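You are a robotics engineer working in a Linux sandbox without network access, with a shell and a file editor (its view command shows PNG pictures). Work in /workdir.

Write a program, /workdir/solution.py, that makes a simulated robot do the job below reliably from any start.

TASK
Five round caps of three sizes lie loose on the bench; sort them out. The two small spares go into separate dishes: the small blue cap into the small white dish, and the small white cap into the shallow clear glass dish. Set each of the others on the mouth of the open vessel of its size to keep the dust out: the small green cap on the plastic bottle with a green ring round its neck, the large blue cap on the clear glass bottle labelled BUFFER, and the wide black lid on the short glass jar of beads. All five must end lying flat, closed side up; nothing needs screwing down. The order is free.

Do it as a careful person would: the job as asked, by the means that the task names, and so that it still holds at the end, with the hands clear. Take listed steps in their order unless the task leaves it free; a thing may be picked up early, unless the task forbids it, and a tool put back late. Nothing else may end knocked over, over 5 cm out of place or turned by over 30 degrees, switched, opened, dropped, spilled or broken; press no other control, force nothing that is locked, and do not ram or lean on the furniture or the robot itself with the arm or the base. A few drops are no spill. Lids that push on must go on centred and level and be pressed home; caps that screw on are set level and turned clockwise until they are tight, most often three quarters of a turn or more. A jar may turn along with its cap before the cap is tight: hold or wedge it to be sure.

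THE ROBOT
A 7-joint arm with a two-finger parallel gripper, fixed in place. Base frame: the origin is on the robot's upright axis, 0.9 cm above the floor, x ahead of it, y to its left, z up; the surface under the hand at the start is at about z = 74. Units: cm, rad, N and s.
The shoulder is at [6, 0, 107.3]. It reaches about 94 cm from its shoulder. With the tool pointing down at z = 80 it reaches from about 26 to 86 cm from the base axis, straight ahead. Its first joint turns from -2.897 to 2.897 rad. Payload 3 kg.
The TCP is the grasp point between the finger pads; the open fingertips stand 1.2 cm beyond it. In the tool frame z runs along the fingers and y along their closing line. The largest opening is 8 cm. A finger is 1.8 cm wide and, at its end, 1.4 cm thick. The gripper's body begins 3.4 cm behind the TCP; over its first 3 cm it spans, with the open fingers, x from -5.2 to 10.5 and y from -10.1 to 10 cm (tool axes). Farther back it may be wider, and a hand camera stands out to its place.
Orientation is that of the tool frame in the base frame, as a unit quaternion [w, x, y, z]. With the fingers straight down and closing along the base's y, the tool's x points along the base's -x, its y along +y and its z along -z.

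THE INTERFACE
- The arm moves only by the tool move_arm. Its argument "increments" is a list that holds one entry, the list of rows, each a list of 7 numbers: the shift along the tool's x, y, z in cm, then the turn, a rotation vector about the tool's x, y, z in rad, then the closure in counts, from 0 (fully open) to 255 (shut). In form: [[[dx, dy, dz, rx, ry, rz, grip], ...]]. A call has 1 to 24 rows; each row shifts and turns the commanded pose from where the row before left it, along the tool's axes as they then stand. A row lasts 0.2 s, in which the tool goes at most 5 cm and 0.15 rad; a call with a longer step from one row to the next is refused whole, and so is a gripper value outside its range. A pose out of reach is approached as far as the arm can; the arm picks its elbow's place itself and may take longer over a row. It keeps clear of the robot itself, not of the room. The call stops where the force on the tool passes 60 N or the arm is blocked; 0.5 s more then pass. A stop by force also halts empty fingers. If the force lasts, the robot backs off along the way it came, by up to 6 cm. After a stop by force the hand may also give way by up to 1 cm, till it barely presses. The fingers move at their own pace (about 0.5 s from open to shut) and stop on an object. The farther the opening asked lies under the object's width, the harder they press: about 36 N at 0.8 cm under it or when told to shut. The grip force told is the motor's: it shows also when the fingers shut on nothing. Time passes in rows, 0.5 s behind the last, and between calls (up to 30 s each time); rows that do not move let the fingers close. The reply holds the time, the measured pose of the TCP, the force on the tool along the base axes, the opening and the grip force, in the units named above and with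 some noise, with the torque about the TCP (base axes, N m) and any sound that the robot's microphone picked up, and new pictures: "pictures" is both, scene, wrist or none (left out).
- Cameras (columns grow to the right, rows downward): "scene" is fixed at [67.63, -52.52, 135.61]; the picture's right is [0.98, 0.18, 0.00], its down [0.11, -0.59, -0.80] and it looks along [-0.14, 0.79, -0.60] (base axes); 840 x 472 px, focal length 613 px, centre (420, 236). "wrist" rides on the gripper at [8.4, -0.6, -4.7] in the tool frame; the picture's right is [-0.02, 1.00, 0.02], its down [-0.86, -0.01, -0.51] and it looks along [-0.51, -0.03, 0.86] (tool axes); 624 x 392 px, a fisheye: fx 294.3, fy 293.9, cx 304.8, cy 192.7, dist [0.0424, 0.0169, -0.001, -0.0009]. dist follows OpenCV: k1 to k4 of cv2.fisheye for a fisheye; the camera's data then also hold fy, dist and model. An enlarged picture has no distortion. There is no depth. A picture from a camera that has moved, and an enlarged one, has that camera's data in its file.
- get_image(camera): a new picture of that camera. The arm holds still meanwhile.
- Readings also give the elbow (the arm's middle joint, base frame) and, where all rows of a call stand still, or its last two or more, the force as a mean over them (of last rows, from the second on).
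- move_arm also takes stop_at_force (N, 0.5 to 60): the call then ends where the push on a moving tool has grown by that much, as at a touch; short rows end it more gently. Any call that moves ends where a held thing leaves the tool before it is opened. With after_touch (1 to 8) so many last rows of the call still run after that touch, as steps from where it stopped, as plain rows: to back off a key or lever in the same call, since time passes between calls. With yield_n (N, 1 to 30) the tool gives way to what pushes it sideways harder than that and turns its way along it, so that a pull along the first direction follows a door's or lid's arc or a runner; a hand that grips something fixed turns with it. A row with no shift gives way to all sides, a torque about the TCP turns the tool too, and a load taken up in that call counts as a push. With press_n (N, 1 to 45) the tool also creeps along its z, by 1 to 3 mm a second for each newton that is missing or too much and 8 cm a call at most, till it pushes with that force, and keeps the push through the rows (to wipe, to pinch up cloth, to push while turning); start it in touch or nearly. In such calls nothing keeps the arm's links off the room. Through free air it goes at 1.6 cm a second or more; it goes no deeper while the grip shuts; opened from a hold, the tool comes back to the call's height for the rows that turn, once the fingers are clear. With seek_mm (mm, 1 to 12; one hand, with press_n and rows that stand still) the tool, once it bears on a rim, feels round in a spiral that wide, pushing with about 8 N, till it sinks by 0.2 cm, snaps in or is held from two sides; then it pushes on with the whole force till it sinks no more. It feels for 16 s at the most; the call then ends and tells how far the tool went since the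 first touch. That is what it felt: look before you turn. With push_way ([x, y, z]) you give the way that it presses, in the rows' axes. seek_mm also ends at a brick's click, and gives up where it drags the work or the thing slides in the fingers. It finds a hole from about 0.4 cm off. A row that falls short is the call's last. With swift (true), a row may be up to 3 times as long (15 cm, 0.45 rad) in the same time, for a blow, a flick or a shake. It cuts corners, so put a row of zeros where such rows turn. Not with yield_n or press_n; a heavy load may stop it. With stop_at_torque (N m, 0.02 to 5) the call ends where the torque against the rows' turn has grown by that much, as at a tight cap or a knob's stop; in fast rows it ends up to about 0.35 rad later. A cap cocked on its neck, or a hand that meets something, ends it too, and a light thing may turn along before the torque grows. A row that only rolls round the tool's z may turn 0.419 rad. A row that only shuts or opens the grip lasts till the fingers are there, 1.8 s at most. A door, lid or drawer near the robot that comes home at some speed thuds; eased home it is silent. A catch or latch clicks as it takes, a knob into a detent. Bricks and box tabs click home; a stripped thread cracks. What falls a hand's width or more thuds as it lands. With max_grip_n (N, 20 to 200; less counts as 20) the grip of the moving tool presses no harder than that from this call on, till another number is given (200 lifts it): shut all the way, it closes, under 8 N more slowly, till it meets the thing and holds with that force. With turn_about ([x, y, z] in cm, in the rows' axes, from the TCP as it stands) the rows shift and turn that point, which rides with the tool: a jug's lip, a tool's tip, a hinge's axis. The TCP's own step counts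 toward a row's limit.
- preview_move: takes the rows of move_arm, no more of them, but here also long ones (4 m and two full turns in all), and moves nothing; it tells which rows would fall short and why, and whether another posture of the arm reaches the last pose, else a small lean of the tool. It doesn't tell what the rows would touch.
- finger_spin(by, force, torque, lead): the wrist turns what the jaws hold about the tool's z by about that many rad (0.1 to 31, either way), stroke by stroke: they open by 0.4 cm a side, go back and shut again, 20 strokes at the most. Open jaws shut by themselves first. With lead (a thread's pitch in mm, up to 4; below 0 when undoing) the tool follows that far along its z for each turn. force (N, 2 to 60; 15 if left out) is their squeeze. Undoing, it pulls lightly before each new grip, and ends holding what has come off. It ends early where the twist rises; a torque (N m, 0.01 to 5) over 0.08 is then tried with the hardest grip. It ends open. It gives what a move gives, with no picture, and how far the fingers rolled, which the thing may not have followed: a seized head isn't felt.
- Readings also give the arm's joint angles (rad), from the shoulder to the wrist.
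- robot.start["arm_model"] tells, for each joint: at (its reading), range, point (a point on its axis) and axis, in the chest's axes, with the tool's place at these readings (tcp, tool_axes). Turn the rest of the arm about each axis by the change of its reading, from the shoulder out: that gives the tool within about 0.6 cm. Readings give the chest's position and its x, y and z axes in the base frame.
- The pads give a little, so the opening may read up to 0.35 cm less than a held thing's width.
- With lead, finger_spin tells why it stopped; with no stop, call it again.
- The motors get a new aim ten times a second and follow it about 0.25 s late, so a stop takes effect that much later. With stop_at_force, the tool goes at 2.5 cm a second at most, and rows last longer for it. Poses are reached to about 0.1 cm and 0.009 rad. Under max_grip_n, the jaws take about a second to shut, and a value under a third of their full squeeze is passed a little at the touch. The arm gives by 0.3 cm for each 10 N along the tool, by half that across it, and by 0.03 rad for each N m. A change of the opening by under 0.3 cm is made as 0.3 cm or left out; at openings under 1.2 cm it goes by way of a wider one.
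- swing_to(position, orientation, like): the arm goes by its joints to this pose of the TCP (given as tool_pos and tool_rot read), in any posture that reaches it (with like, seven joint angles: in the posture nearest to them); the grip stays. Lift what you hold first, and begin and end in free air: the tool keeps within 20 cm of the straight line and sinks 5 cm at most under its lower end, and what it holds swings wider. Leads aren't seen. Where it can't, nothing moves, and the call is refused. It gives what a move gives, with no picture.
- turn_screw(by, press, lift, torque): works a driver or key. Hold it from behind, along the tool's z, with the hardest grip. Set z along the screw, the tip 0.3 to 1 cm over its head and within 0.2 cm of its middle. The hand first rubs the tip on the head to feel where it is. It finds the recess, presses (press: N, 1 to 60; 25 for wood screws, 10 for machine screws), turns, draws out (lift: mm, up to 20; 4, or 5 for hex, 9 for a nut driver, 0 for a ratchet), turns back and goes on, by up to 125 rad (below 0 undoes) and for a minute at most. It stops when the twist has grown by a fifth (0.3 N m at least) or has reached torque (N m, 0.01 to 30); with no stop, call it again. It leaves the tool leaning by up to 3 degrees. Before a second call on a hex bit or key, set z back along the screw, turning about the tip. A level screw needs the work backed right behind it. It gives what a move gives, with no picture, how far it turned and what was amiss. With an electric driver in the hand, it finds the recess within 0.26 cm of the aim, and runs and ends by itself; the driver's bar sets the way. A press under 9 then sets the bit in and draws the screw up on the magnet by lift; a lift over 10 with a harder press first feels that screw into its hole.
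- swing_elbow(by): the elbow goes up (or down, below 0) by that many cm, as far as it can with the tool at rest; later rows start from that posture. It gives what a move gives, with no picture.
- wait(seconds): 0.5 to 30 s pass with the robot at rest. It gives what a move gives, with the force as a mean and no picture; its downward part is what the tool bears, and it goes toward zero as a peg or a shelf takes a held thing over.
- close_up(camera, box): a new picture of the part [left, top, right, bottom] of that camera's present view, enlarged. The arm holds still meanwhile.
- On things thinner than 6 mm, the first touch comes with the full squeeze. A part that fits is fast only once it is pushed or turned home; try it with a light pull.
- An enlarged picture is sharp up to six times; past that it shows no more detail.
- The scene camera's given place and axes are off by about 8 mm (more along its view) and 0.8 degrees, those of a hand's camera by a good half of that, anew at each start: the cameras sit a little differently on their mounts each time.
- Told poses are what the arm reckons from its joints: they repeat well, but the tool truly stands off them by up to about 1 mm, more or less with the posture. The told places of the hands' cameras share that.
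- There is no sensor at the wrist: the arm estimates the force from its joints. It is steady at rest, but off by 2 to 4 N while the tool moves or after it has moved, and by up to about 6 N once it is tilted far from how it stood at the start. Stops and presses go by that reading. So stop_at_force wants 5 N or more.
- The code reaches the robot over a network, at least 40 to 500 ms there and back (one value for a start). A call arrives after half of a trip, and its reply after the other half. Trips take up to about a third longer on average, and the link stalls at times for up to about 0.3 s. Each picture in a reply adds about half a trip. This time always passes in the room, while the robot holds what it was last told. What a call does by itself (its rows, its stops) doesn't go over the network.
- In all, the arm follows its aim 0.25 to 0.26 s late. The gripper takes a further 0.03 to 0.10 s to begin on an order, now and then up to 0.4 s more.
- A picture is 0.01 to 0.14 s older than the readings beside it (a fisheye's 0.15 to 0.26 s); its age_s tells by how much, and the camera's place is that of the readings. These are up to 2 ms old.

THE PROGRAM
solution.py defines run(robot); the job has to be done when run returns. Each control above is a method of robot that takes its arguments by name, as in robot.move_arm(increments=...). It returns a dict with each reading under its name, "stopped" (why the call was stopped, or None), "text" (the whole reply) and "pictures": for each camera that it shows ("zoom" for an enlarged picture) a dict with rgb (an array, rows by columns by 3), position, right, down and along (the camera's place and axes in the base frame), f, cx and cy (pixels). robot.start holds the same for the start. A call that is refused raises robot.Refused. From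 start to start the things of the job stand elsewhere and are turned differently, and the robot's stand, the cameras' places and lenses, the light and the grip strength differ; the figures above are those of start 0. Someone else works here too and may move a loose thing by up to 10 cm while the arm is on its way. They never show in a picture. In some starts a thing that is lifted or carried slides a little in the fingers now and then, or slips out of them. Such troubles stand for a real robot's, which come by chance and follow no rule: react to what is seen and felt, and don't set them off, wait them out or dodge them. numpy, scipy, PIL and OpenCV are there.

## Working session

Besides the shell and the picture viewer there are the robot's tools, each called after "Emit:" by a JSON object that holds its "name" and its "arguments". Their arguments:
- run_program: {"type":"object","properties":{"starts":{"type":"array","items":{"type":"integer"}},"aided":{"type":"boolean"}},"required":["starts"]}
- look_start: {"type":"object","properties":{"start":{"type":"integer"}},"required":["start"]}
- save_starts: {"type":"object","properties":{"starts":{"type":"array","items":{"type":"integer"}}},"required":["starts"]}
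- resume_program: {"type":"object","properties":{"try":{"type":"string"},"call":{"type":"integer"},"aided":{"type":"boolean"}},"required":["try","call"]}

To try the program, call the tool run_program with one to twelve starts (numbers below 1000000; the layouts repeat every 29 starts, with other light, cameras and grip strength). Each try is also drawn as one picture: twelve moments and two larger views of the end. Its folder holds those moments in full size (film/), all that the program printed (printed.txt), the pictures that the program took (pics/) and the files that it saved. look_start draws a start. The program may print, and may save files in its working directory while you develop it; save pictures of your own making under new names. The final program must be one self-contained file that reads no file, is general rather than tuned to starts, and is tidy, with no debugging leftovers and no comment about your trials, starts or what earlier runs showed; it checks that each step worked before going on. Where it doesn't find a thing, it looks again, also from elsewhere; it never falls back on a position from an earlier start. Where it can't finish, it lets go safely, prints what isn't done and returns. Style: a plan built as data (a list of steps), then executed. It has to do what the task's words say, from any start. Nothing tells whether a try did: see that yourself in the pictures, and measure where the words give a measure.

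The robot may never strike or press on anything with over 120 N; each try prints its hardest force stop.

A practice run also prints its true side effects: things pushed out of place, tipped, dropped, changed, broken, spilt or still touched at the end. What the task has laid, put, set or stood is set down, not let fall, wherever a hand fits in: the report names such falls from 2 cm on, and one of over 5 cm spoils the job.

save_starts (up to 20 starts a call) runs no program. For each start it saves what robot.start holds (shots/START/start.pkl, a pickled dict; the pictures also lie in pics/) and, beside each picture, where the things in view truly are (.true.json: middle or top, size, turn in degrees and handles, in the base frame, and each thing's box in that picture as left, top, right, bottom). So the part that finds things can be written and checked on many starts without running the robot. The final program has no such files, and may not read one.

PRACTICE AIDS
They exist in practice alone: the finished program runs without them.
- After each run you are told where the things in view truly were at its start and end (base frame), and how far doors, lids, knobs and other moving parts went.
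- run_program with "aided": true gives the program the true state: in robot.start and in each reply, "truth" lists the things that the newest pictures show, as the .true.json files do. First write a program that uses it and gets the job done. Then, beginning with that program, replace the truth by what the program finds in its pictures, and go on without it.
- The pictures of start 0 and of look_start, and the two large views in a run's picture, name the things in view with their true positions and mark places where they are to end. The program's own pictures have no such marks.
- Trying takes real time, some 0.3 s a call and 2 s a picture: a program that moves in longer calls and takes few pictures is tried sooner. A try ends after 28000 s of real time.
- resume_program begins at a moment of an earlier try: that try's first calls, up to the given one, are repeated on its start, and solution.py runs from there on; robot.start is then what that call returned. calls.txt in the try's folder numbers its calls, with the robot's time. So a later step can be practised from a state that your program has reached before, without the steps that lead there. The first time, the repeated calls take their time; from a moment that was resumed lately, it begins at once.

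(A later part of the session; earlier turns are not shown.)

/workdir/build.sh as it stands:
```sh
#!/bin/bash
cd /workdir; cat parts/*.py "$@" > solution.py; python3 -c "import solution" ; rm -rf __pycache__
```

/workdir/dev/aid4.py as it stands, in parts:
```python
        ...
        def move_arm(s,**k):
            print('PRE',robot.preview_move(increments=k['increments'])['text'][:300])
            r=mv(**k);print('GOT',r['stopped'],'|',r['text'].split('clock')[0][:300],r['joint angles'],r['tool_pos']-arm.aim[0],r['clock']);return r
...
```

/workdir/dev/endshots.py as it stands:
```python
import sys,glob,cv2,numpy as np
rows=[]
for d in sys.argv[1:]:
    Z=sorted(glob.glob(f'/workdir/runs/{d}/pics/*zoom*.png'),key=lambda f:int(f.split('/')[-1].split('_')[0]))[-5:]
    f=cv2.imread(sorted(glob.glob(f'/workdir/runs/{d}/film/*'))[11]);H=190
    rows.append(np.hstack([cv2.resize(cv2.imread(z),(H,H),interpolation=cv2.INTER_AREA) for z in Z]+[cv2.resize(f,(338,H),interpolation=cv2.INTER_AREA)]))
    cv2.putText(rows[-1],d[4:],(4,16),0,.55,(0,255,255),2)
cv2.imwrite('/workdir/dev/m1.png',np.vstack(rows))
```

Emit:
{"name": "run_program", "arguments": {"starts": [5040,5041,5042,5043,5044,5045,5046,5047]}}

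```text
start 5040: the program ran to its end; ended at 707 s after 520 calls; force stops 0; side effects: none; picture: runs/044_start5040/film.png
truly, at the start (base frame, cm): bottle cap middle [65.6, -2.1, 85.5], turned -47.0 degrees; weighing dish middle [71.1, -8.7, 85.9], turned 114.0 degrees; bottle cap middle [46.8, 30.2, 85.5], turned -12.0 degrees; petri dish middle [38.4, 44.8, 85.4], turned 144.0 degrees; bottle cap middle [44.8, 17.0, 85.5], turned -5.0 degrees; sample bottle middle [60.3, 35.7, 93.0], turned -66.0 degrees; cap middle [53.8, 19.6, 86.1], turned -46.0 degrees; lab bottle middle [66.7, 48.2, 91.8], turned 120.0 degrees; jar lid middle [56.1, 7.8, 85.5], turned -81.0 degrees; bead jar middle [79.0, -1.0, 89.6], turned -32.0 degrees
truly, at the end (base frame, cm): bottle cap middle [71.1, -8.7, 86.0], turned -104.0 degrees; weighing dish middle [71.1, -8.7, 85.9], turned 114.0 degrees; bottle cap middle [38.4, 44.7, 86.0], turned 6.0 degrees; petri dish middle [38.4, 44.8, 85.4], turned 144.0 degrees; bottle cap middle [60.2, 35.6, 101.1], turned 4.0 degrees; sample bottle middle [60.2, 35.6, 93.0], turned -66.0 degrees; cap middle [66.6, 48.1, 98.7], turned -26.0 degrees; lab bottle middle [66.6, 48.1, 91.8], turned 120.0 degrees; jar lid middle [79.0, -1.0, 94.4], turned -94.0 degrees; bead jar middle [79.0, -1.0, 89.6], turned -32.0 degrees
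truly, parts that move: stirrer plate heat dial turns from 270 (shut) to 0 (open) degrees: 270 at the start, 270 to 270 on the way, 270 at the end; stirrer plate stir dial turns from 0 (shut) to 180 (open) degrees: 0 at the start, 0 to 0 on the way, 0 at the end; lab balance tare button slides from 0 (shut) to 2 (open) mm: -0 at the start, -0 to -0 on the way, -0 at the end; lab balance side door slides from 0 (shut) to 113 (open) mm: 0 at the start, 0 to 0 on the way, 0 at the end; top bench drawer slides from 0 (shut) to 499 (open) mm: 0 at the start, 0 to 0 on the way, 0 at the end; left glassware cupboard door turns from 0 (shut) to 108 (open) degrees: 0 at the start, 0 to 0 on the way, 0 at the end; second bench drawer slides from 0 (shut) to 499 (open) mm: 0 at the start, 0 to 0 on the way, 0 at the end; third bench drawer slides from 0 (shut) to 499 (open) mm: 0 at the start, 0 to 0 on the way, 0 at the end
Step 'put large blue cap' failed: stopped in row 9: the held thing left the tool; the commanded pose is now the measured one
All five caps are sorted.

start 5041: the program ran to its end; ended at 454 s after 316 calls; force stops 0; side effects: none; picture: runs/044_start5041/film.png
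truly, at the start (base frame, cm): bottle cap middle [48.9, 18.2, 84.8], turned -36.0 degrees; weighing dish middle [49.4, 34.5, 85.2], turned 122.0 degrees; bottle cap middle [15.8, 54.0, 84.8], turned -39.0 degrees; petri dish middle [8.8, 78.2, 84.7], turned 80.0 degrees; bottle cap middle [24.4, 47.2, 84.8], turned -96.0 degrees; sample bottle middle [43.7, 72.3, 92.2], turned 128.0 degrees; cap middle [27.5, 35.0, 85.3], turned -103.0 degrees; lab bottle middle [35.0, 53.0, 91.0], turned -7.0 degrees; jar lid middle [39.7, 26.8, 84.7], turned -59.0 degrees; bead jar middle [65.8, 14.9, 88.8], turned -49.0 degrees; lab beaker middle [53.5, 44.9, 88.6], turned -70.0 degrees; conical flask middle [66.7, 31.0, 91.4], turned -37.0 degrees
truly, at the end (base frame, cm): bottle cap middle [49.3, 34.3, 85.2], turned -56.0 degrees; weighing dish middle [49.3, 34.5, 85.2], turned 122.0 degrees; bottle cap middle [8.9, 78.2, 85.2], turned -45.0 degrees; petri dish middle [8.8, 78.3, 84.7], turned 80.0 degrees; bottle cap middle [43.7, 72.3, 100.2], turned -72.0 degrees; sample bottle middle [43.7, 72.3, 92.2], turned 128.0 degrees; cap middle [35.0, 53.0, 97.8], turned -101.0 degrees; lab bottle middle [35.0, 53.0, 91.0], turned -7.0 degrees; jar lid middle [65.8, 14.9, 93.5], turned -95.0 degrees; bead jar middle [65.8, 14.9, 88.8], turned -49.0 degrees; lab beaker middle [53.5, 44.9, 88.6], turned -70.0 degrees; conical flask middle [66.7, 31.0, 91.4], turned -37.0 degrees; lab beaker middle [58.3, 56.1, 88.6], turned 55.0 degrees; conical flask middle [78.7, 29.5, 91.4], turned -33.0 degrees
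truly, parts that move: top bench drawer slides from 0 (shut) to 495 (open) mm: 0 at the start, 0 to 0 on the way, 0 at the end; stirrer plate heat dial turns from 270 (shut) to 0 (open) degrees: 270 at the start, 270 to 270 on the way, 270 at the end; stirrer plate stir dial turns from 0 (shut) to 180 (open) degrees: 0 at the start, 0 to 0 on the way, 0 at the end; burette stopcock turns from 0 (shut) to 90 (open) degrees: 0 at the start, 0 to 0 on the way, 0 at the end; lab balance tare button slides from 0 (shut) to 2 (open) mm: -0 at the start, -0 to -0 on the way, -0 at the end
All five caps are sorted.

start 5042: the program ran to its end; ended at 413 s after 316 calls; force stops 0; side effects: none; picture: runs/044_start5042/film.png
truly, at the start (base frame, cm): bottle cap middle [51.2, 44.4, 78.3], turned -41.0 degrees; weighing dish middle [68.0, 29.4, 78.7], turned -50.0 degrees; bottle cap middle [24.4, 64.3, 78.3], turned -18.0 degrees; petri dish middle [27.3, 82.2, 78.2], turned 14.0 degrees; bottle cap middle [35.5, 62.4, 78.3], turned 19.0 degrees; sample bottle middle [45.6, 83.0, 85.1], turned 131.0 degrees; cap middle [33.0, 52.5, 78.8], turned -72.0 degrees; lab bottle middle [46.8, 66.7, 84.1], turned -177.0 degrees; jar lid middle [43.0, 53.4, 78.3], turned -34.0 degrees; bead jar middle [53.0, 54.7, 82.0], turned -45.0 degrees; conical flask middle [67.6, 56.1, 84.1], turned -6.0 degrees
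truly, at the end (base frame, cm): bottle cap middle [68.0, 29.4, 78.7], turned -59.0 degrees; weighing dish middle [68.0, 29.4, 78.7], turned -50.0 degrees; bottle cap middle [27.0, 82.2, 78.7], turned -124.0 degrees; petri dish middle [27.3, 82.2, 78.2], turned 13.0 degrees; bottle cap middle [45.6, 83.1, 92.5], turned 58.0 degrees; sample bottle middle [45.6, 83.1, 85.1], turned 131.0 degrees; cap middle [46.8, 66.8, 90.3], turned -75.0 degrees; lab bottle middle [46.8, 66.8, 84.1], turned -177.0 degrees; jar lid middle [52.9, 54.8, 86.4], turned -112.0 degrees; bead jar middle [52.9, 54.8, 82.0], turned -45.0 degrees
truly, parts that move: top bench drawer slides from 0 (shut) to 455 (open) mm: 0 at the start, 0 to 0 on the way, 0 at the end; dial turns from 0 (shut) to 355 (open) degrees: 0 at the start, 0 to 0 on the way, 0 at the end; stirrer plate stir dial turns from 0 (shut) to 180 (open) degrees: 0 at the start, 0 to 0 on the way, 0 at the end; stirrer plate heat dial turns from 270 (shut) to 0 (open) degrees: 270 at the start, 270 to 270 on the way, 270 at the end
All five caps are sorted.

start 5043: the program ran to its end; ended at 447 s after 317 calls; force stops 0; side effects: none; picture: runs/044_start5043/film.png
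truly, at the start (base frame, cm): bottle cap middle [71.6, 20.1, 85.0], turned -38.0 degrees; weighing dish middle [80.9, 3.8, 85.4], turned -111.0 degrees; bottle cap middle [31.2, 36.8, 85.0], turned -21.0 degrees; petri dish middle [31.8, 58.4, 84.9], turned 80.0 degrees; bottle cap middle [40.7, 30.6, 85.0], turned 7.0 degrees; sample bottle middle [53.1, 63.8, 92.5], turned -103.0 degrees; cap middle [54.8, 28.5, 85.5], turned -47.0 degrees; lab bottle middle [58.6, 40.8, 91.3], turned 126.0 degrees; jar lid middle [62.1, 18.7, 84.9], turned -86.0 degrees; bead jar middle [68.5, 28.5, 89.0], turned -80.0 degrees
truly, at the end (base frame, cm): bottle cap middle [80.8, 3.8, 85.4], turned -95.0 degrees; weighing dish middle [80.9, 3.8, 85.4], turned -111.0 degrees; bottle cap middle [31.8, 58.4, 85.4], turned -11.0 degrees; petri dish middle [31.8, 58.4, 84.9], turned 80.0 degrees; bottle cap middle [53.0, 63.9, 100.6], turned 19.0 degrees; sample bottle middle [53.0, 63.9, 92.5], turned -103.0 degrees; cap middle [58.7, 41.0, 98.2], turned -41.0 degrees; lab bottle middle [58.7, 41.0, 91.3], turned 126.0 degrees; jar lid middle [68.5, 28.5, 93.8], turned -44.0 degrees; bead jar middle [68.5, 28.5, 89.0], turned -80.0 degrees
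truly, parts that move: stirrer plate heat dial turns from 270 (shut) to 0 (open) degrees: 270 at the start, 270 to 270 on the way, 270 at the end; stirrer plate stir dial turns from 0 (shut) to 180 (open) degrees: 0 at the start, 0 to 0 on the way, 0 at the end; top bench drawer slides from 0 (shut) to 501 (open) mm: 0 at the start, 0 to 0 on the way, 0 at the end; lab balance tare button slides from 0 (shut) to 2 (open) mm: -0 at the start, -0 to -0 on the way, -0 at the end; right glassware cupboard door turns from 0 (shut) to 108 (open) degrees: 0 at the start, 0 to 0 on the way, 0 at the end; second bench drawer slides from 0 (shut) to 501 (open) mm: 0 at the start, 0 to 0 on the way, 0 at the end; left glassware cupboard door turns from 0 (shut) to 108 (open) degrees: 0 at the start, 0 to 0 on the way, 0 at the end
All five caps are sorted.

start 5044: the program ran to its end; ended at 498 s after 316 calls; force stops 0; side effects: none; picture: runs/044_start5044/film.png
truly, at the start (base frame, cm): bottle cap middle [46.0, 16.5, 84.4], turned 2.0 degrees; weighing dish middle [61.2, 7.6, 84.7], turned -107.0 degrees; bottle cap middle [18.6, 39.4, 84.4], turned -84.0 degrees; petri dish middle [10.2, 48.4, 84.2], turned -173.0 degrees; bottle cap middle [27.2, 36.9, 84.4], turned -32.0 degrees; sample bottle middle [37.4, 70.2, 91.7], turned -86.0 degrees; cap middle [33.9, 28.7, 84.9], turned -26.0 degrees; lab bottle middle [35.8, 38.2, 90.6], turned 137.0 degrees; jar lid middle [42.5, 24.1, 84.3], turned -51.0 degrees; bead jar middle [53.1, 29.2, 88.3], turned -124.0 degrees
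truly, at the end (base frame, cm): bottle cap middle [61.3, 7.6, 84.8], turned -13.0 degrees; weighing dish middle [61.2, 7.6, 84.7], turned -107.0 degrees; bottle cap middle [10.2, 48.3, 84.8], turned -72.0 degrees; petri dish middle [10.2, 48.4, 84.2], turned -173.0 degrees; bottle cap middle [37.3, 70.2, 99.7], turned 52.0 degrees; sample bottle middle [37.3, 70.2, 91.7], turned -86.0 degrees; cap middle [35.8, 38.2, 97.3], turned -50.0 degrees; lab bottle middle [35.8, 38.2, 90.6], turned 136.0 degrees; jar lid middle [53.2, 29.2, 93.0], turned 9.0 degrees; bead jar middle [53.2, 29.2, 88.3], turned -125.0 degrees; conical flask middle [67.9, 23.4, 90.5], turned 2.0 degrees; lab beaker middle [63.2, 34.1, 88.1], turned -97.0 degrees; conical flask middle [82.0, 23.2, 90.5], turned -28.0 degrees; conical flask middle [88.2, 13.1, 90.5], turned -63.0 degrees
truly, parts that move: stirrer plate heat dial turns from 270 (shut) to 0 (open) degrees: 270 at the start, 270 to 270 on the way, 270 at the end; lab balance tare button slides from 0 (shut) to 2 (open) mm: -0 at the start, -0 to -0 on the way, -0 at the end; stirrer plate stir dial turns from 0 (shut) to 180 (open) degrees: 0 at the start, 0 to 0 on the way, 0 at the end; lab balance side door slides from 0 (shut) to 112 (open) mm: 0 at the start, 0 to 0 on the way, 0 at the end; burette stopcock turns from 0 (shut) to 90 (open) degrees: 0 at the start, 0 to 0 on the way, 0 at the end
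All five caps are sorted.

start 5045: the program ran to its end; ended at 476 s after 315 calls; force stops 0; side effects: none; picture: runs/044_start5045/film.png
truly, at the start (base frame, cm): bottle cap middle [48.3, 33.8, 77.5], turned 8.0 degrees; weighing dish middle [68.6, 35.4, 77.9], turned 9.0 degrees; bottle cap middle [16.3, 64.9, 77.5], turned -53.0 degrees; petri dish middle [29.0, 78.8, 77.4], turned -104.0 degrees; bottle cap middle [34.1, 59.5, 77.5], turned -57.0 degrees; sample bottle middle [36.9, 67.8, 84.2], turned -44.0 degrees; cap middle [31.1, 53.4, 78.0], turned -75.0 degrees; lab bottle middle [45.1, 63.7, 83.2], turned -43.0 degrees; jar lid middle [38.8, 49.8, 77.5], turned -101.0 degrees; bead jar middle [52.8, 57.8, 81.2], turned 89.0 degrees
truly, at the end (base frame, cm): bottle cap middle [68.7, 35.4, 77.9], turned -21.0 degrees; weighing dish middle [68.6, 35.4, 77.9], turned 9.0 degrees; bottle cap middle [28.9, 78.7, 77.9], turned 134.0 degrees; petri dish middle [29.0, 78.8, 77.4], turned -104.0 degrees; bottle cap middle [37.0, 67.7, 91.6], turned -97.0 degrees; sample bottle middle [37.0, 67.7, 84.2], turned -44.0 degrees; cap middle [45.1, 63.8, 89.4], turned -103.0 degrees; lab bottle middle [45.1, 63.8, 83.2], turned -43.0 degrees; jar lid middle [52.9, 57.9, 85.5], turned -86.0 degrees; bead jar middle [52.9, 57.9, 81.2], turned 89.0 degrees; conical flask middle [68.0, 49.4, 83.9], turned -77.0 degrees
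truly, parts that move: top bench drawer slides from 0 (shut) to 450 (open) mm: 0 at the start, 0 to 0 on the way, 0 at the end; stirrer plate stir dial turns from 0 (shut) to 180 (open) degrees: 0 at the start, 0 to 0 on the way, 0 at the end; stirrer plate heat dial turns from 270 (shut) to 0 (open) degrees: 270 at the start, 270 to 270 on the way, 270 at the end; dial turns from 0 (shut) to 355 (open) degrees: 0 at the start, 0 to 0 on the way, 0 at the end; lab balance tare button slides from 0 (shut) to 2 (open) mm: -0 at the start, -0 to -0 on the way, -0 at the end
All five caps are sorted.

start 5046: the program ran to its end; ended at 491 s after 317 calls; force stops 0; side effects: none; picture: runs/044_start5046/film.png
truly, at the start (base frame, cm): bottle cap middle [67.8, 9.5, 74.7], turned -61.0 degrees; weighing dish middle [81.9, -2.8, 75.1], turned 161.0 degrees; bottle cap middle [35.4, 42.9, 74.7], turned -63.0 degrees; petri dish middle [26.6, 51.3, 74.6], turned -19.0 degrees; bottle cap middle [42.0, 35.1, 74.7], turned -71.0 degrees; sample bottle middle [41.8, 64.8, 81.4], turned -122.0 degrees; cap middle [54.9, 31.1, 75.2], turned -64.0 degrees; lab bottle middle [60.2, 53.4, 80.3], turned -70.0 degrees; jar lid middle [59.7, 16.3, 74.7], turned -96.0 degrees; bead jar middle [73.6, 18.7, 78.3], turned -141.0 degrees
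truly, at the end (base frame, cm): bottle cap middle [81.9, -2.9, 75.1], turned -73.0 degrees; weighing dish middle [81.9, -2.8, 75.1], turned 161.0 degrees; bottle cap middle [26.6, 51.2, 75.1], turned -45.0 degrees; petri dish middle [26.5, 51.2, 74.6], turned -19.0 degrees; bottle cap middle [41.7, 64.7, 88.6], turned -53.0 degrees; sample bottle middle [41.7, 64.7, 81.4], turned -122.0 degrees; cap middle [60.3, 53.4, 86.5], turned -89.0 degrees; lab bottle middle [60.3, 53.4, 80.3], turned -70.0 degrees; jar lid middle [73.6, 18.8, 82.6], turned -108.0 degrees; bead jar middle [73.6, 18.8, 78.3], turned -141.0 degrees
truly, parts that move: stirrer plate heat dial turns from 270 (shut) to 0 (open) degrees: 270 at the start, 270 to 270 on the way, 270 at the end; stirrer plate stir dial turns from 0 (shut) to 180 (open) degrees: 0 at the start, 0 to 0 on the way, 0 at the end; lab balance tare button slides from 0 (shut) to 2 (open) mm: -0 at the start, -0 to -0 on the way, -0 at the end; lab balance side door slides from 0 (shut) to 101 (open) mm: 0 at the start, 0 to 0 on the way, 0 at the end; dial turns from 0 (shut) to 355 (open) degrees: 0 at the start, 0 to 0 on the way, 0 at the end
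All five caps are sorted.

start 5047: the program ran to its end; ended at 446 s after 316 calls; force stops 0; side effects: none; picture: runs/044_start5047/film.png
truly, at the start (base frame, cm): bottle cap middle [62.8, 32.2, 74.0], turned -46.0 degrees; weighing dish middle [70.1, 13.3, 74.4], turned 175.0 degrees; bottle cap middle [37.2, 60.1, 74.0], turned -27.0 degrees; petri dish middle [49.9, 76.2, 73.9], turned 144.0 degrees; bottle cap middle [48.2, 51.3, 74.0], turned -40.0 degrees; sample bottle middle [27.6, 64.5, 80.6], turned -26.0 degrees; cap middle [46.8, 39.2, 74.5], turned -85.0 degrees; lab bottle middle [62.6, 69.7, 79.5], turned -171.0 degrees; jar lid middle [58.0, 40.5, 74.0], turned -56.0 degrees; bead jar middle [79.7, 22.1, 77.6], turned -166.0 degrees
truly, at the end (base frame, cm): bottle cap middle [70.1, 13.3, 74.4], turned -55.0 degrees; weighing dish middle [70.1, 13.3, 74.4], turned 175.0 degrees; bottle cap middle [50.2, 74.9, 74.4], turned -153.0 degrees; petri dish middle [49.9, 76.2, 73.9], turned 144.0 degrees; bottle cap middle [27.6, 64.5, 87.7], turned -10.0 degrees; sample bottle middle [27.6, 64.5, 80.6], turned -27.0 degrees; cap middle [62.6, 69.8, 85.6], turned -49.0 degrees; lab bottle middle [62.6, 69.8, 79.5], turned -171.0 degrees; jar lid middle [79.8, 22.2, 81.8], turned -85.0 degrees; bead jar middle [79.8, 22.2, 77.6], turned -166.0 degrees; conical flask middle [79.2, 36.2, 79.9], turned -35.0 degrees
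truly, parts that move: top bench drawer slides from 0 (shut) to 439 (open) mm: 0 at the start, 0 to 0 on the way, 0 at the end; stirrer plate stir dial turns from 0 (shut) to 180 (open) degrees: 0 at the start, 0 to 0 on the way, 0 at the end; stirrer plate heat dial turns from 270 (shut) to 0 (open) degrees: 270 at the start, 270 to 270 on the way, 270 at the end; dial turns from 0 (shut) to 355 (open) degrees: 0 at the start, 0 to 0 on the way, 0 at the end; lab balance tare button slides from 0 (shut) to 2 (open) mm: -0 at the start, -0 to -0 on the way, -0 at the end
All five caps are sorted.
```

```bash
cd /workdir && sed -i 's/H=190/H=140/; s/(338,H)/(249,H)/' dev/endshots.py && python3 dev/endshots.py $(ls runs | grep ^044_)
```

```text
(no output)
```

View /workdir/dev/m1.png

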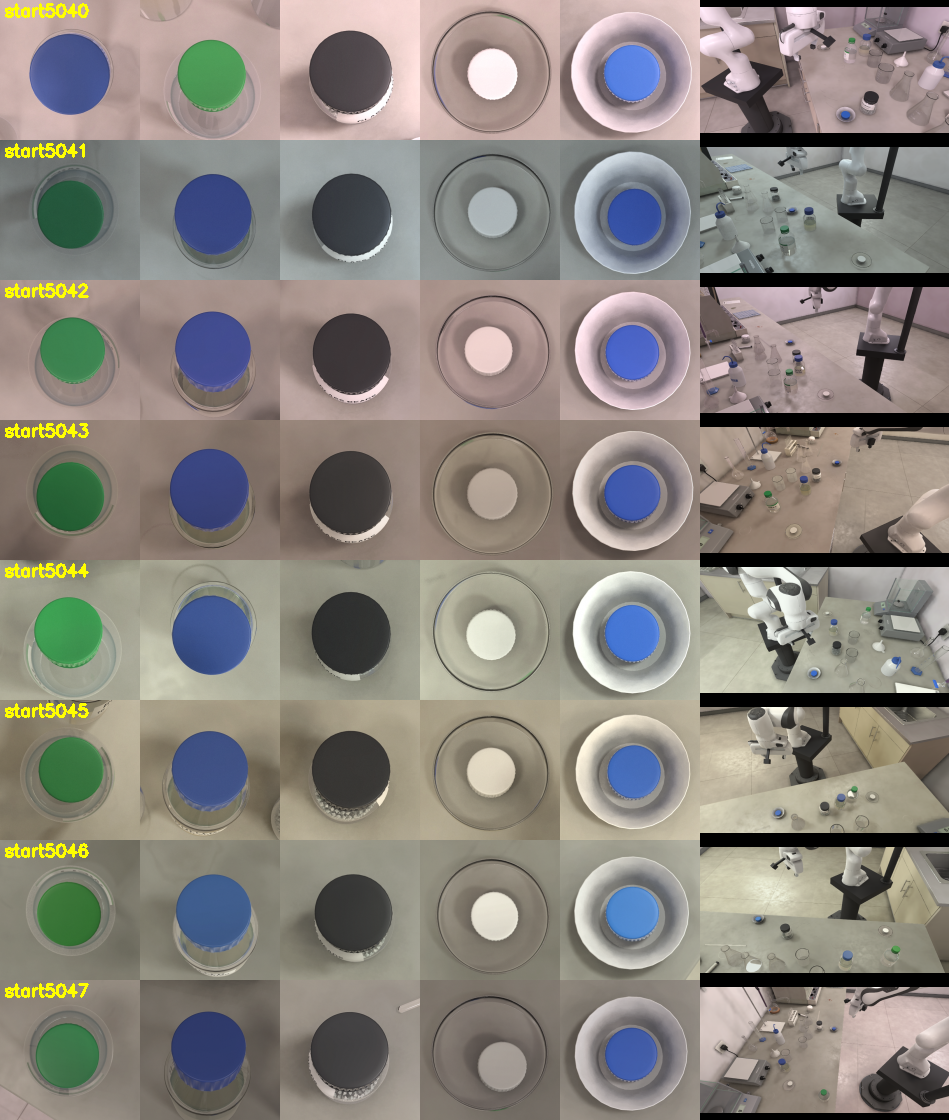

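Emit:
{"name": "run_program", "arguments": {"starts": [5048,5049,5050,5051,5052,5053,5054]}}

```text
start 5048: the program ran to its end; ended at 522 s after 313 calls; force stops 0; side effects: none; picture: runs/045_start5048/film.png
truly, at the start (base frame, cm): bottle cap middle [58.3, -20.2, 85.0], turned -111.0 degrees; weighing dish middle [63.8, -15.0, 85.3], turned -23.0 degrees; bottle cap middle [61.6, 25.6, 85.0], turned -149.0 degrees; petri dish middle [83.4, 44.8, 84.8], turned 178.0 degrees; bottle cap middle [59.3, 19.0, 85.0], turned -117.0 degrees; sample bottle middle [70.4, 34.0, 92.4], turned 157.0 degrees; cap middle [60.4, 8.6, 85.5], turned -52.0 degrees; lab bottle middle [76.9, 10.5, 91.2], turned -109.0 degrees; jar lid middle [53.8, -7.9, 84.9], turned -100.0 degrees; bead jar middle [69.5, -4.5, 89.0], turned 151.0 degrees
truly, at the end (base frame, cm): bottle cap middle [63.8, -15.0, 85.4], turned -51.0 degrees; weighing dish middle [63.8, -15.0, 85.3], turned -23.0 degrees; bottle cap middle [82.3, 45.8, 85.4], turned -143.0 degrees; petri dish middle [83.4, 44.9, 84.8], turned 178.0 degrees; bottle cap middle [70.4, 34.0, 100.5], turned -108.0 degrees; sample bottle middle [70.4, 34.0, 92.4], turned 158.0 degrees; cap middle [76.8, 10.5, 98.1], turned -55.0 degrees; lab bottle middle [76.8, 10.5, 91.2], turned -109.0 degrees; jar lid middle [69.6, -4.5, 93.7], turned -57.0 degrees; bead jar middle [69.6, -4.5, 89.0], turned 151.0 degrees; conical flask middle [77.6, -19.2, 92.2], turned -86.0 degrees; lab beaker middle [81.8, -4.3, 89.3], turned -53.0 degrees
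truly, parts that move: top bench drawer slides from 0 (shut) to 496 (open) mm: 0 at the start, 0 to 0 on the way, 0 at the end; stirrer plate heat dial turns from 270 (shut) to 0 (open) degrees: 270 at the start, 270 to 270 on the way, 270 at the end; stirrer plate stir dial turns from 0 (shut) to 180 (open) degrees: 0 at the start, 0 to 0 on the way, 0 at the end; lab balance tare button slides from 0 (shut) to 2 (open) mm: -0 at the start, -0 to -0 on the way, -0 at the end; lab balance side door slides from 0 (shut) to 113 (open) mm: 0 at the start, 0 to 0 on the way, 0 at the end
All five caps are sorted.

start 5049: the program ran to its end; ended at 748 s after 533 calls; force stops 0; side effects: none; picture: runs/045_start5049/film.png
truly, at the start (base frame, cm): bottle cap middle [47.7, 34.9, 75.4], turned -96.0 degrees; weighing dish middle [62.9, 32.5, 75.8], turned 124.0 degrees; bottle cap middle [25.8, 61.4, 75.4], turned -48.0 degrees; petri dish middle [22.5, 72.3, 75.4], turned 170.0 degrees; bottle cap middle [31.8, 55.2, 75.4], turned -11.0 degrees; sample bottle middle [38.9, 71.6, 82.1], turned -3.0 degrees; cap middle [36.6, 46.1, 75.9], turned 4.0 degrees; lab bottle middle [47.5, 58.5, 81.1], turned -144.0 degrees; jar lid middle [49.4, 47.6, 75.4], turned -53.0 degrees; bead jar middle [56.9, 41.6, 79.1], turned 155.0 degrees
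truly, at the end (base frame, cm): bottle cap middle [62.9, 32.5, 75.8], turned -19.0 degrees; weighing dish middle [62.9, 32.5, 75.8], turned 124.0 degrees; bottle cap middle [27.9, 76.6, 75.8], turned 123.0 degrees; petri dish middle [27.7, 76.8, 75.4], turned 169.0 degrees; bottle cap middle [38.9, 71.7, 89.4], turned -11.0 degrees; sample bottle middle [38.9, 71.7, 82.1], turned -3.0 degrees; cap middle [47.5, 58.5, 87.2], turned -44.0 degrees; lab bottle middle [47.5, 58.5, 81.1], turned -144.0 degrees; jar lid middle [56.9, 41.7, 83.3], turned -67.0 degrees; bead jar middle [56.9, 41.7, 79.1], turned 154.0 degrees; conical flask middle [65.8, 54.2, 81.0], turned 13.0 degrees
truly, parts that move: top bench drawer slides from 0 (shut) to 445 (open) mm: 0 at the start, 0 to 0 on the way, 0 at the end; stirrer plate stir dial turns from 0 (shut) to 180 (open) degrees: 0 at the start, 0 to 0 on the way, 0 at the end; stirrer plate heat dial turns from 270 (shut) to 0 (open) degrees: 270 at the start, 270 to 270 on the way, 270 at the end; dial turns from 0 (shut) to 355 (open) degrees: 0 at the start, 0 to 0 on the way, 0 at the end; lab balance tare button slides from 0 (shut) to 2 (open) mm: -0 at the start, -0 to -0 on the way, -0 at the end
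Step 'put small white cap' failed: the glass dish is no longer where it was seen
All five caps are sorted.

start 5050: the program ran to its end; ended at 485 s after 316 calls; force stops 0; side effects: none; picture: runs/045_start5050/film.png
truly, at the start (base frame, cm): bottle cap middle [58.7, -22.4, 77.2], turned -57.0 degrees; weighing dish middle [54.6, -40.8, 77.6], turned 6.0 degrees; bottle cap middle [62.1, 22.9, 77.2], turned -35.0 degrees; petri dish middle [65.8, 32.7, 77.1], turned -95.0 degrees; bottle cap middle [59.8, 13.2, 77.2], turned -76.0 degrees; sample bottle middle [79.3, 32.9, 83.9], turned 85.0 degrees; cap middle [56.6, -2.1, 77.7], turned -38.0 degrees; lab bottle middle [71.2, 2.1, 82.9], turned 169.0 degrees; jar lid middle [59.7, -10.3, 77.1], turned -54.0 degrees; bead jar middle [70.1, -7.7, 80.8], turned -70.0 degrees
truly, at the end (base frame, cm): bottle cap middle [53.9, -41.0, 77.6], turned -75.0 degrees; weighing dish middle [54.4, -40.8, 77.6], turned 6.0 degrees; bottle cap middle [66.0, 32.7, 77.6], turned -175.0 degrees; petri dish middle [65.8, 32.7, 77.1], turned -95.0 degrees; sample bottle middle [79.2, 32.8, 83.9], turned 85.0 degrees; cap middle [71.3, 2.0, 89.0], turned -45.0 degrees; lab bottle middle [71.3, 2.0, 82.9], turned 169.0 degrees; jar lid middle [70.3, -7.5, 85.1], turned -70.0 degrees; bead jar middle [70.3, -7.5, 80.8], turned -70.0 degrees
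truly, parts that move: top bench drawer slides from 0 (shut) to 449 (open) mm: 0 at the start, 0 to 0 on the way, 0 at the end; stirrer plate heat dial turns from 270 (shut) to 0 (open) degrees: 270 at the start, 270 to 270 on the way, 270 at the end; stirrer plate stir dial turns from 0 (shut) to 180 (open) degrees: 0 at the start, 0 to 0 on the way, 0 at the end; dial turns from 0 (shut) to 355 (open) degrees: 0 at the start, 0 to 0 on the way, 0 at the end; right glassware cupboard door turns from 0 (shut) to 108 (open) degrees: 0 at the start, 0 to 0 on the way, 0 at the end; second bench drawer slides from 0 (shut) to 449 (open) mm: 0 at the start, 0 to 0 on the way, 0 at the end; third bench drawer slides from 0 (shut) to 449 (open) mm: 0 at the start, 0 to 0 on the way, 0 at the end; lab balance tare button slides from 0 (shut) to 2 (open) mm: -0 at the start, -0 to -0 on the way, -0 at the end
All five caps are sorted.

start 5051: the program ran to its end; ended at 470 s after 321 calls; force stops 0; side effects: none; picture: runs/045_start5051/film.png
truly, at the start (base frame, cm): bottle cap middle [66.0, 2.2, 85.2], turned -95.0 degrees; weighing dish middle [79.0, 12.4, 85.6], turned 29.0 degrees; bottle cap middle [33.9, 30.4, 85.2], turned -49.0 degrees; petri dish middle [9.0, 56.8, 85.1], turned 156.0 degrees; bottle cap middle [42.2, 34.4, 85.2], turned -85.0 degrees; sample bottle middle [61.2, 57.0, 92.7], turned -173.0 degrees; cap middle [46.1, 18.7, 85.7], turned -88.0 degrees; lab bottle middle [50.8, 36.4, 91.5], turned 56.0 degrees; jar lid middle [61.3, 19.7, 85.2], turned 7.0 degrees; bead jar middle [71.0, 22.1, 89.3], turned 41.0 degrees
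truly, at the end (base frame, cm): bottle cap middle [79.0, 12.4, 85.6], turned -89.0 degrees; weighing dish middle [79.0, 12.4, 85.6], turned 29.0 degrees; bottle cap middle [9.0, 56.8, 85.6], turned -10.0 degrees; petri dish middle [9.0, 56.8, 85.1], turned 156.0 degrees; bottle cap middle [61.5, 57.0, 100.8], turned -65.0 degrees; sample bottle middle [61.5, 57.0, 92.7], turned -172.0 degrees; cap middle [50.7, 36.4, 98.4], turned -72.0 degrees; lab bottle middle [50.7, 36.4, 91.5], turned 56.0 degrees; jar lid middle [71.0, 22.2, 94.1], turned -1.0 degrees; bead jar middle [71.0, 22.2, 89.3], turned 41.0 degrees; conical flask middle [84.6, 24.6, 92.5], turned -15.0 degrees; lab beaker middle [73.5, 36.8, 89.2], turned 9.0 degrees
truly, parts that move: stirrer plate heat dial turns from 270 (shut) to 0 (open) degrees: 270 at the start, 270 to 270 on the way, 270 at the end; stirrer plate stir dial turns from 0 (shut) to 180 (open) degrees: 0 at the start, 0 to 0 on the way, 0 at the end; lab balance tare button slides from 0 (shut) to 2 (open) mm: -0 at the start, -0 to -0 on the way, -0 at the end; top bench drawer slides from 0 (shut) to 500 (open) mm: 0 at the start, 0 to 0 on the way, 0 at the end; lab balance side door slides from 0 (shut) to 114 (open) mm: 0 at the start, 0 to 0 on the way, 0 at the end; left glassware cupboard door turns from 0 (shut) to 108 (open) degrees: 0 at the start, 0 to 0 on the way, 0 at the end; second bench drawer slides from 0 (shut) to 500 (open) mm: 0 at the start, 0 to 0 on the way, 0 at the end
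All five caps are sorted.

start 5052: the program ran to its end; ended at 420 s after 316 calls; force stops 0; side effects: none; picture: runs/045_start5052/film.png
truly, at the start (base frame, cm): bottle cap middle [50.8, 30.3, 87.3], turned -76.0 degrees; weighing dish middle [71.2, 35.3, 87.7], turned -116.0 degrees; bottle cap middle [16.7, 66.4, 87.3], turned -75.0 degrees; petri dish middle [-1.2, 70.8, 87.2], turned -113.0 degrees; bottle cap middle [20.8, 56.1, 87.3], turned 14.0 degrees; sample bottle middle [32.0, 76.6, 94.9], turned -33.0 degrees; cap middle [31.7, 47.3, 87.9], turned -23.0 degrees; lab bottle middle [45.5, 59.5, 93.8], turned -59.0 degrees; jar lid middle [40.5, 38.0, 87.3], turned -36.0 degrees; bead jar middle [58.0, 47.5, 91.5], turned -131.0 degrees
truly, at the end (base frame, cm): bottle cap middle [71.1, 35.4, 87.7], turned -95.0 degrees; weighing dish middle [71.2, 35.3, 87.7], turned -116.0 degrees; bottle cap middle [-1.3, 70.8, 87.7], turned -60.0 degrees; petri dish middle [-1.3, 70.8, 87.2], turned -113.0 degrees; bottle cap middle [31.9, 76.6, 103.3], turned 38.0 degrees; sample bottle middle [31.9, 76.6, 94.9], turned -33.0 degrees; cap middle [45.6, 59.5, 100.8], turned -29.0 degrees; lab bottle middle [45.6, 59.5, 93.8], turned -59.0 degrees; jar lid middle [57.9, 47.4, 96.3], turned -9.0 degrees; bead jar middle [57.9, 47.4, 91.5], turned -131.0 degrees
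truly, parts that move: top bench drawer slides from 0 (shut) to 510 (open) mm: 0 at the start, 0 to 0 on the way, 0 at the end; stirrer plate stir dial turns from 0 (shut) to 180 (open) degrees: 0 at the start, 0 to 0 on the way, 0 at the end; stirrer plate heat dial turns from 270 (shut) to 0 (open) degrees: 270 at the start, 270 to 270 on the way, 270 at the end; lab balance tare button slides from 0 (shut) to 2 (open) mm: -0 at the start, -0 to -0 on the way, -0 at the end
All five caps are sorted.

start 5053: the program ran to its end; ended at 754 s after 544 calls; force stops 0; side effects: none; picture: runs/045_start5053/film.png
truly, at the start (base frame, cm): bottle cap middle [66.5, -12.4, 76.3], turned -56.0 degrees; weighing dish middle [74.6, -13.7, 76.7], turned 38.0 degrees; bottle cap middle [65.5, 26.8, 76.3], turned -48.0 degrees; petri dish middle [75.7, 53.4, 76.2], turned 138.0 degrees; bottle cap middle [62.2, 15.7, 76.3], turned -36.0 degrees; sample bottle middle [73.7, 26.8, 83.1], turned -61.0 degrees; cap middle [61.2, 5.2, 76.8], turned -120.0 degrees; lab bottle middle [88.3, 19.5, 82.0], turned 114.0 degrees; jar lid middle [72.2, -2.9, 76.3], turned -130.0 degrees; bead jar middle [82.4, 5.3, 80.0], turned 27.0 degrees
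truly, at the end (base frame, cm): bottle cap middle [79.6, -6.8, 76.7], turned -29.0 degrees; weighing dish middle [79.5, -6.8, 76.7], turned 38.0 degrees; bottle cap middle [75.6, 53.4, 76.7], turned 48.0 degrees; petri dish middle [75.8, 53.4, 76.2], turned 138.0 degrees; bottle cap middle [73.7, 26.9, 90.4], turned -30.0 degrees; sample bottle middle [73.7, 26.9, 83.1], turned -61.0 degrees; cap middle [88.3, 19.5, 88.2], turned -99.0 degrees; lab bottle middle [88.3, 19.5, 82.0], turned 114.0 degrees; jar lid middle [82.4, 5.3, 84.3], turned -124.0 degrees; bead jar middle [82.4, 5.3, 80.0], turned 27.0 degrees
truly, parts that move: top bench drawer slides from 0 (shut) to 452 (open) mm: 0 at the start, 0 to 0 on the way, 0 at the end; stirrer plate heat dial turns from 270 (shut) to 0 (open) degrees: 270 at the start, 270 to 270 on the way, 270 at the end; stirrer plate stir dial turns from 0 (shut) to 180 (open) degrees: 0 at the start, 0 to 0 on the way, 0 at the end; left glassware cupboard door turns from 0 (shut) to 108 (open) degrees: 0 at the start, 0 to 0 on the way, 0 at the end; second bench drawer slides from 0 (shut) to 452 (open) mm: 0 at the start, 0 to 0 on the way, 0 at the end; third bench drawer slides from 0 (shut) to 452 (open) mm: 0 at the start, 0 to 0 on the way, 0 at the end; lab balance tare button slides from 0 (shut) to 2 (open) mm: -0 at the start, -0 to -0 on the way, -0 at the end
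Step 'put small blue cap' failed: stopped in row 7: the held thing left the tool; the commanded pose is now the measured one
All five caps are sorted.

start 5054: the program ran to its end; ended at 809 s after 645 calls; force stops 0; side effects: none; picture: runs/045_start5054/film.png
truly, at the start (base frame, cm): bottle cap middle [59.2, 24.5, 85.7], turned -67.0 degrees; weighing dish middle [74.2, 18.1, 86.1], turned -32.0 degrees; bottle cap middle [33.8, 56.7, 85.7], turned -43.0 degrees; petri dish middle [18.7, 63.6, 85.6], turned 126.0 degrees; bottle cap middle [33.0, 45.8, 85.7], turned -86.0 degrees; sample bottle middle [43.6, 58.7, 93.2], turned -82.0 degrees; cap middle [46.2, 39.3, 86.2], turned -97.0 degrees; lab bottle middle [54.7, 46.3, 92.0], turned -168.0 degrees; jar lid middle [52.6, 31.6, 85.6], turned -5.0 degrees; bead jar middle [61.2, 33.1, 89.7], turned 18.0 degrees
truly, at the end (base frame, cm): bottle cap middle [74.8, 18.6, 86.1], turned -76.0 degrees; weighing dish middle [74.4, 18.1, 86.1], turned -32.0 degrees; bottle cap middle [18.7, 63.7, 86.1], turned -28.0 degrees; petri dish middle [18.7, 63.6, 85.6], turned 126.0 degrees; bottle cap middle [43.7, 58.6, 101.4], turned -93.0 degrees; sample bottle middle [43.7, 58.6, 93.2], turned -82.0 degrees; cap middle [54.7, 46.2, 98.9], turned -97.0 degrees; lab bottle middle [54.7, 46.2, 92.0], turned -167.0 degrees; jar lid middle [61.2, 32.9, 94.6], turned 86.0 degrees; bead jar middle [61.2, 32.9, 89.7], turned 19.0 degrees; lab beaker middle [64.6, 45.2, 90.2], turned -36.0 degrees
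truly, parts that move: top bench drawer slides from 0 (shut) to 503 (open) mm: 0 at the start, 0 to 0 on the way, 0 at the end; stirrer plate heat dial turns from 270 (shut) to 0 (open) degrees: 270 at the start, 270 to 270 on the way, 270 at the end; stirrer plate stir dial turns from 0 (shut) to 180 (open) degrees: 0 at the start, 0 to 0 on the way, 0 at the end
Step 'put black lid' failed: the cap does not sink into place
All five caps are sorted.
```

```bash
cd /workdir && python3 dev/endshots.py $(ls runs | grep ^045_)
```

```text
(no output)
```

View /workdir/dev/m1.png

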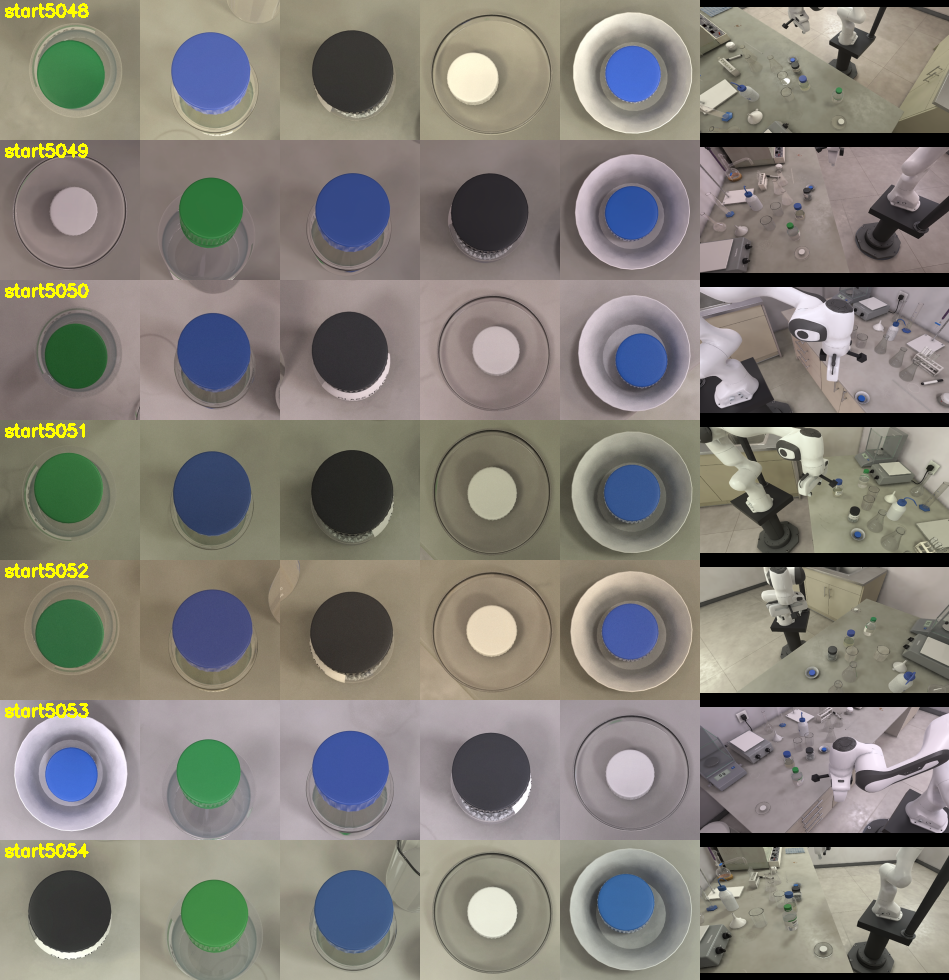

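```bash
cd /workdir && python3 - <<'E'
import glob,cv2,numpy as np
def f(d,i):
    F=sorted(glob.glob(f'runs/{d}/film/*'));im=cv2.resize(cv2.imread(F[i]),(560,315),interpolation=cv2.INTER_AREA);cv2.putText(im,d[9:]+' '+F[i].split('/')[-1],(4,16),0,.55,(0,255,255),2);return im
print([x.split('/')[-1] for x in sorted(glob.glob('runs/045_start5050/film/*'))])
cv2.imwrite('dev/m1.png',np.vstack([np.hstack([f('045_start5050',i) for i in (9,10,11)]),np.hstack([f('045_start5053',i) for i in (1,2,3)])]))
E
tail -28 runs/045_start5050/calls.txt | awk '{printf "%s:%s ", $2,$4}'; echo; sed -n 75,112p runs/045_start5053/calls.txt | awk '{printf "%s:%s ", $2,$4}'
```

```text
['00_0s.png', '01_26s.png', '02_46s.png', '03_71s.png', '04_92s.png', '05_143s.png', '06_168s.png', '07_215s.png', '08_270s.png', '09_338s.png', '10_399s.png', '11_485s.png']
442.1:wait 442.4:close_up 443.7:move_arm 444.9:move_arm 448.0:move_arm 449.4:move_arm 451.0:move_arm 452.2:wait 452.5:close_up 454.2:move_arm 455.8:move_arm 457.4:move_arm 458.7:wait 458.9:close_up 463.3:move_arm 464.6:wait 464.9:close_up 466.8:move_arm 468.1:wait 468.3:close_up 472.5:move_arm 473.8:wait 474.0:close_up 479.8:move_arm 481.1:move_arm 482.4:wait 482.7:close_up 484.9:move_arm 
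79.7:get_image 79.9:preview_move 84.4:move_arm 85.6:wait 85.7:get_image 86.0:preview_move 88.5:move_arm 89.7:wait 89.9:get_image 90.2:preview_move 94.5:move_arm 95.7:wait 95.9:get_image 126.1:preview_move 129.5:move_arm 130.7:wait 130.9:get_image 133.6:move_arm 134.8:wait 135.0:close_up 136.6:move_arm 142.1:move_arm 144.3:move_arm 145.5:wait 145.7:close_up 147.9:move_arm 148.9:move_arm 151.0:move_arm 152.3:move_arm 153.6:wait 153.7:close_up 154.4:preview_move 156.8:move_arm 157.6:move_arm 158.8:wait 161.1:move_arm 162.7:move_arm 162.9:preview_move 
```

View /workdir/dev/m1.png

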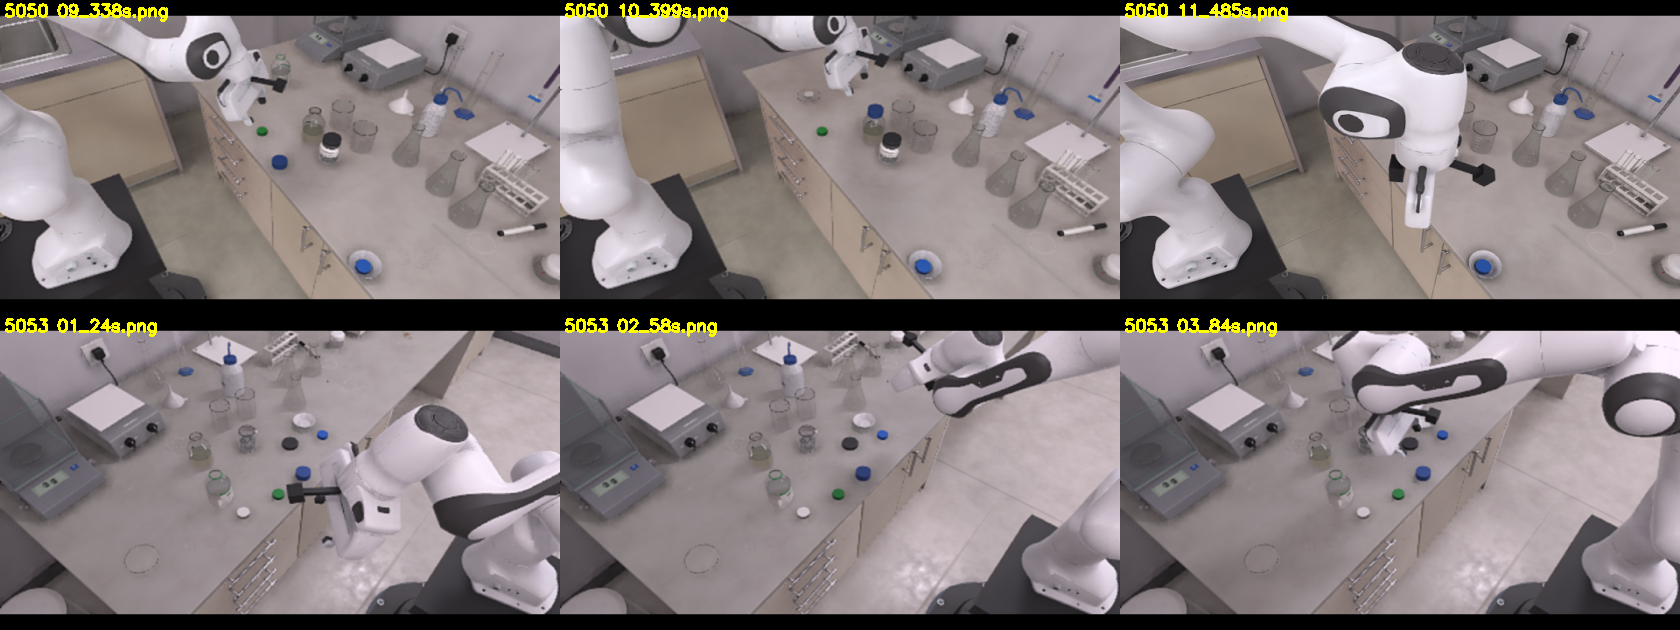

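```bash
cd /workdir && cat > dev/tail_peek.py <<'E'

def run(robot):
    print(robot.start['tool_pos'])
    robot.swing_to(position=[50,15,108],orientation=[0,0.966,0.259,0])
    r=robot.move_arm(increments=[[[0]*7]],pictures='both')
    print([(t['name'],t['centre'],t.get('tilt')) for t in r['truth'] if 'cap' in t['name'] or 'bottle' in t['name']])
E
./build.sh dev/tail_peek.py; python3 - <<'E'
import glob,cv2,numpy as np
P=sorted(glob.glob('runs/045_start5053/pics/*wrist.png'),key=lambda f:int(f.split('/')[-1].split('_')[0]))
print([p.split('/')[-1][:3] for p in P[:34]], [x.split('/')[-1] for x in sorted(glob.glob('runs/045_start5053/film/*'))])
def f(p):
    im=cv2.resize(cv2.imread(p),(468,294));cv2.putText(im,p.split('/')[-1],(4,16),0,.55,(0,255,255),2);return im
cv2.imwrite('dev/m1.png',np.vstack([np.hstack([f(p) for p in P[22:25]]),np.hstack([f(p) for p in P[25:26]+sorted(glob.glob('runs/045_start5053/film/*'))[4:6]])]))
E
```

```text
['000', '002', '008', '013', '017', '022', '027', '032', '036', '041', '046', '050', '055', '060', '064', '069', '074', '078', '083', '088', '093', '098', '103', '108', '138', '142', '146', '151', '155', '160', '164', '168', '173', '177'] ['00_0s.png', '01_24s.png', '02_58s.png', '03_84s.png', '04_134s.png', '05_170s.png', '06_237s.png', '07_309s.png', '08_384s.png', '09_475s.png', '10_654s.png', '11_754s.png']
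```

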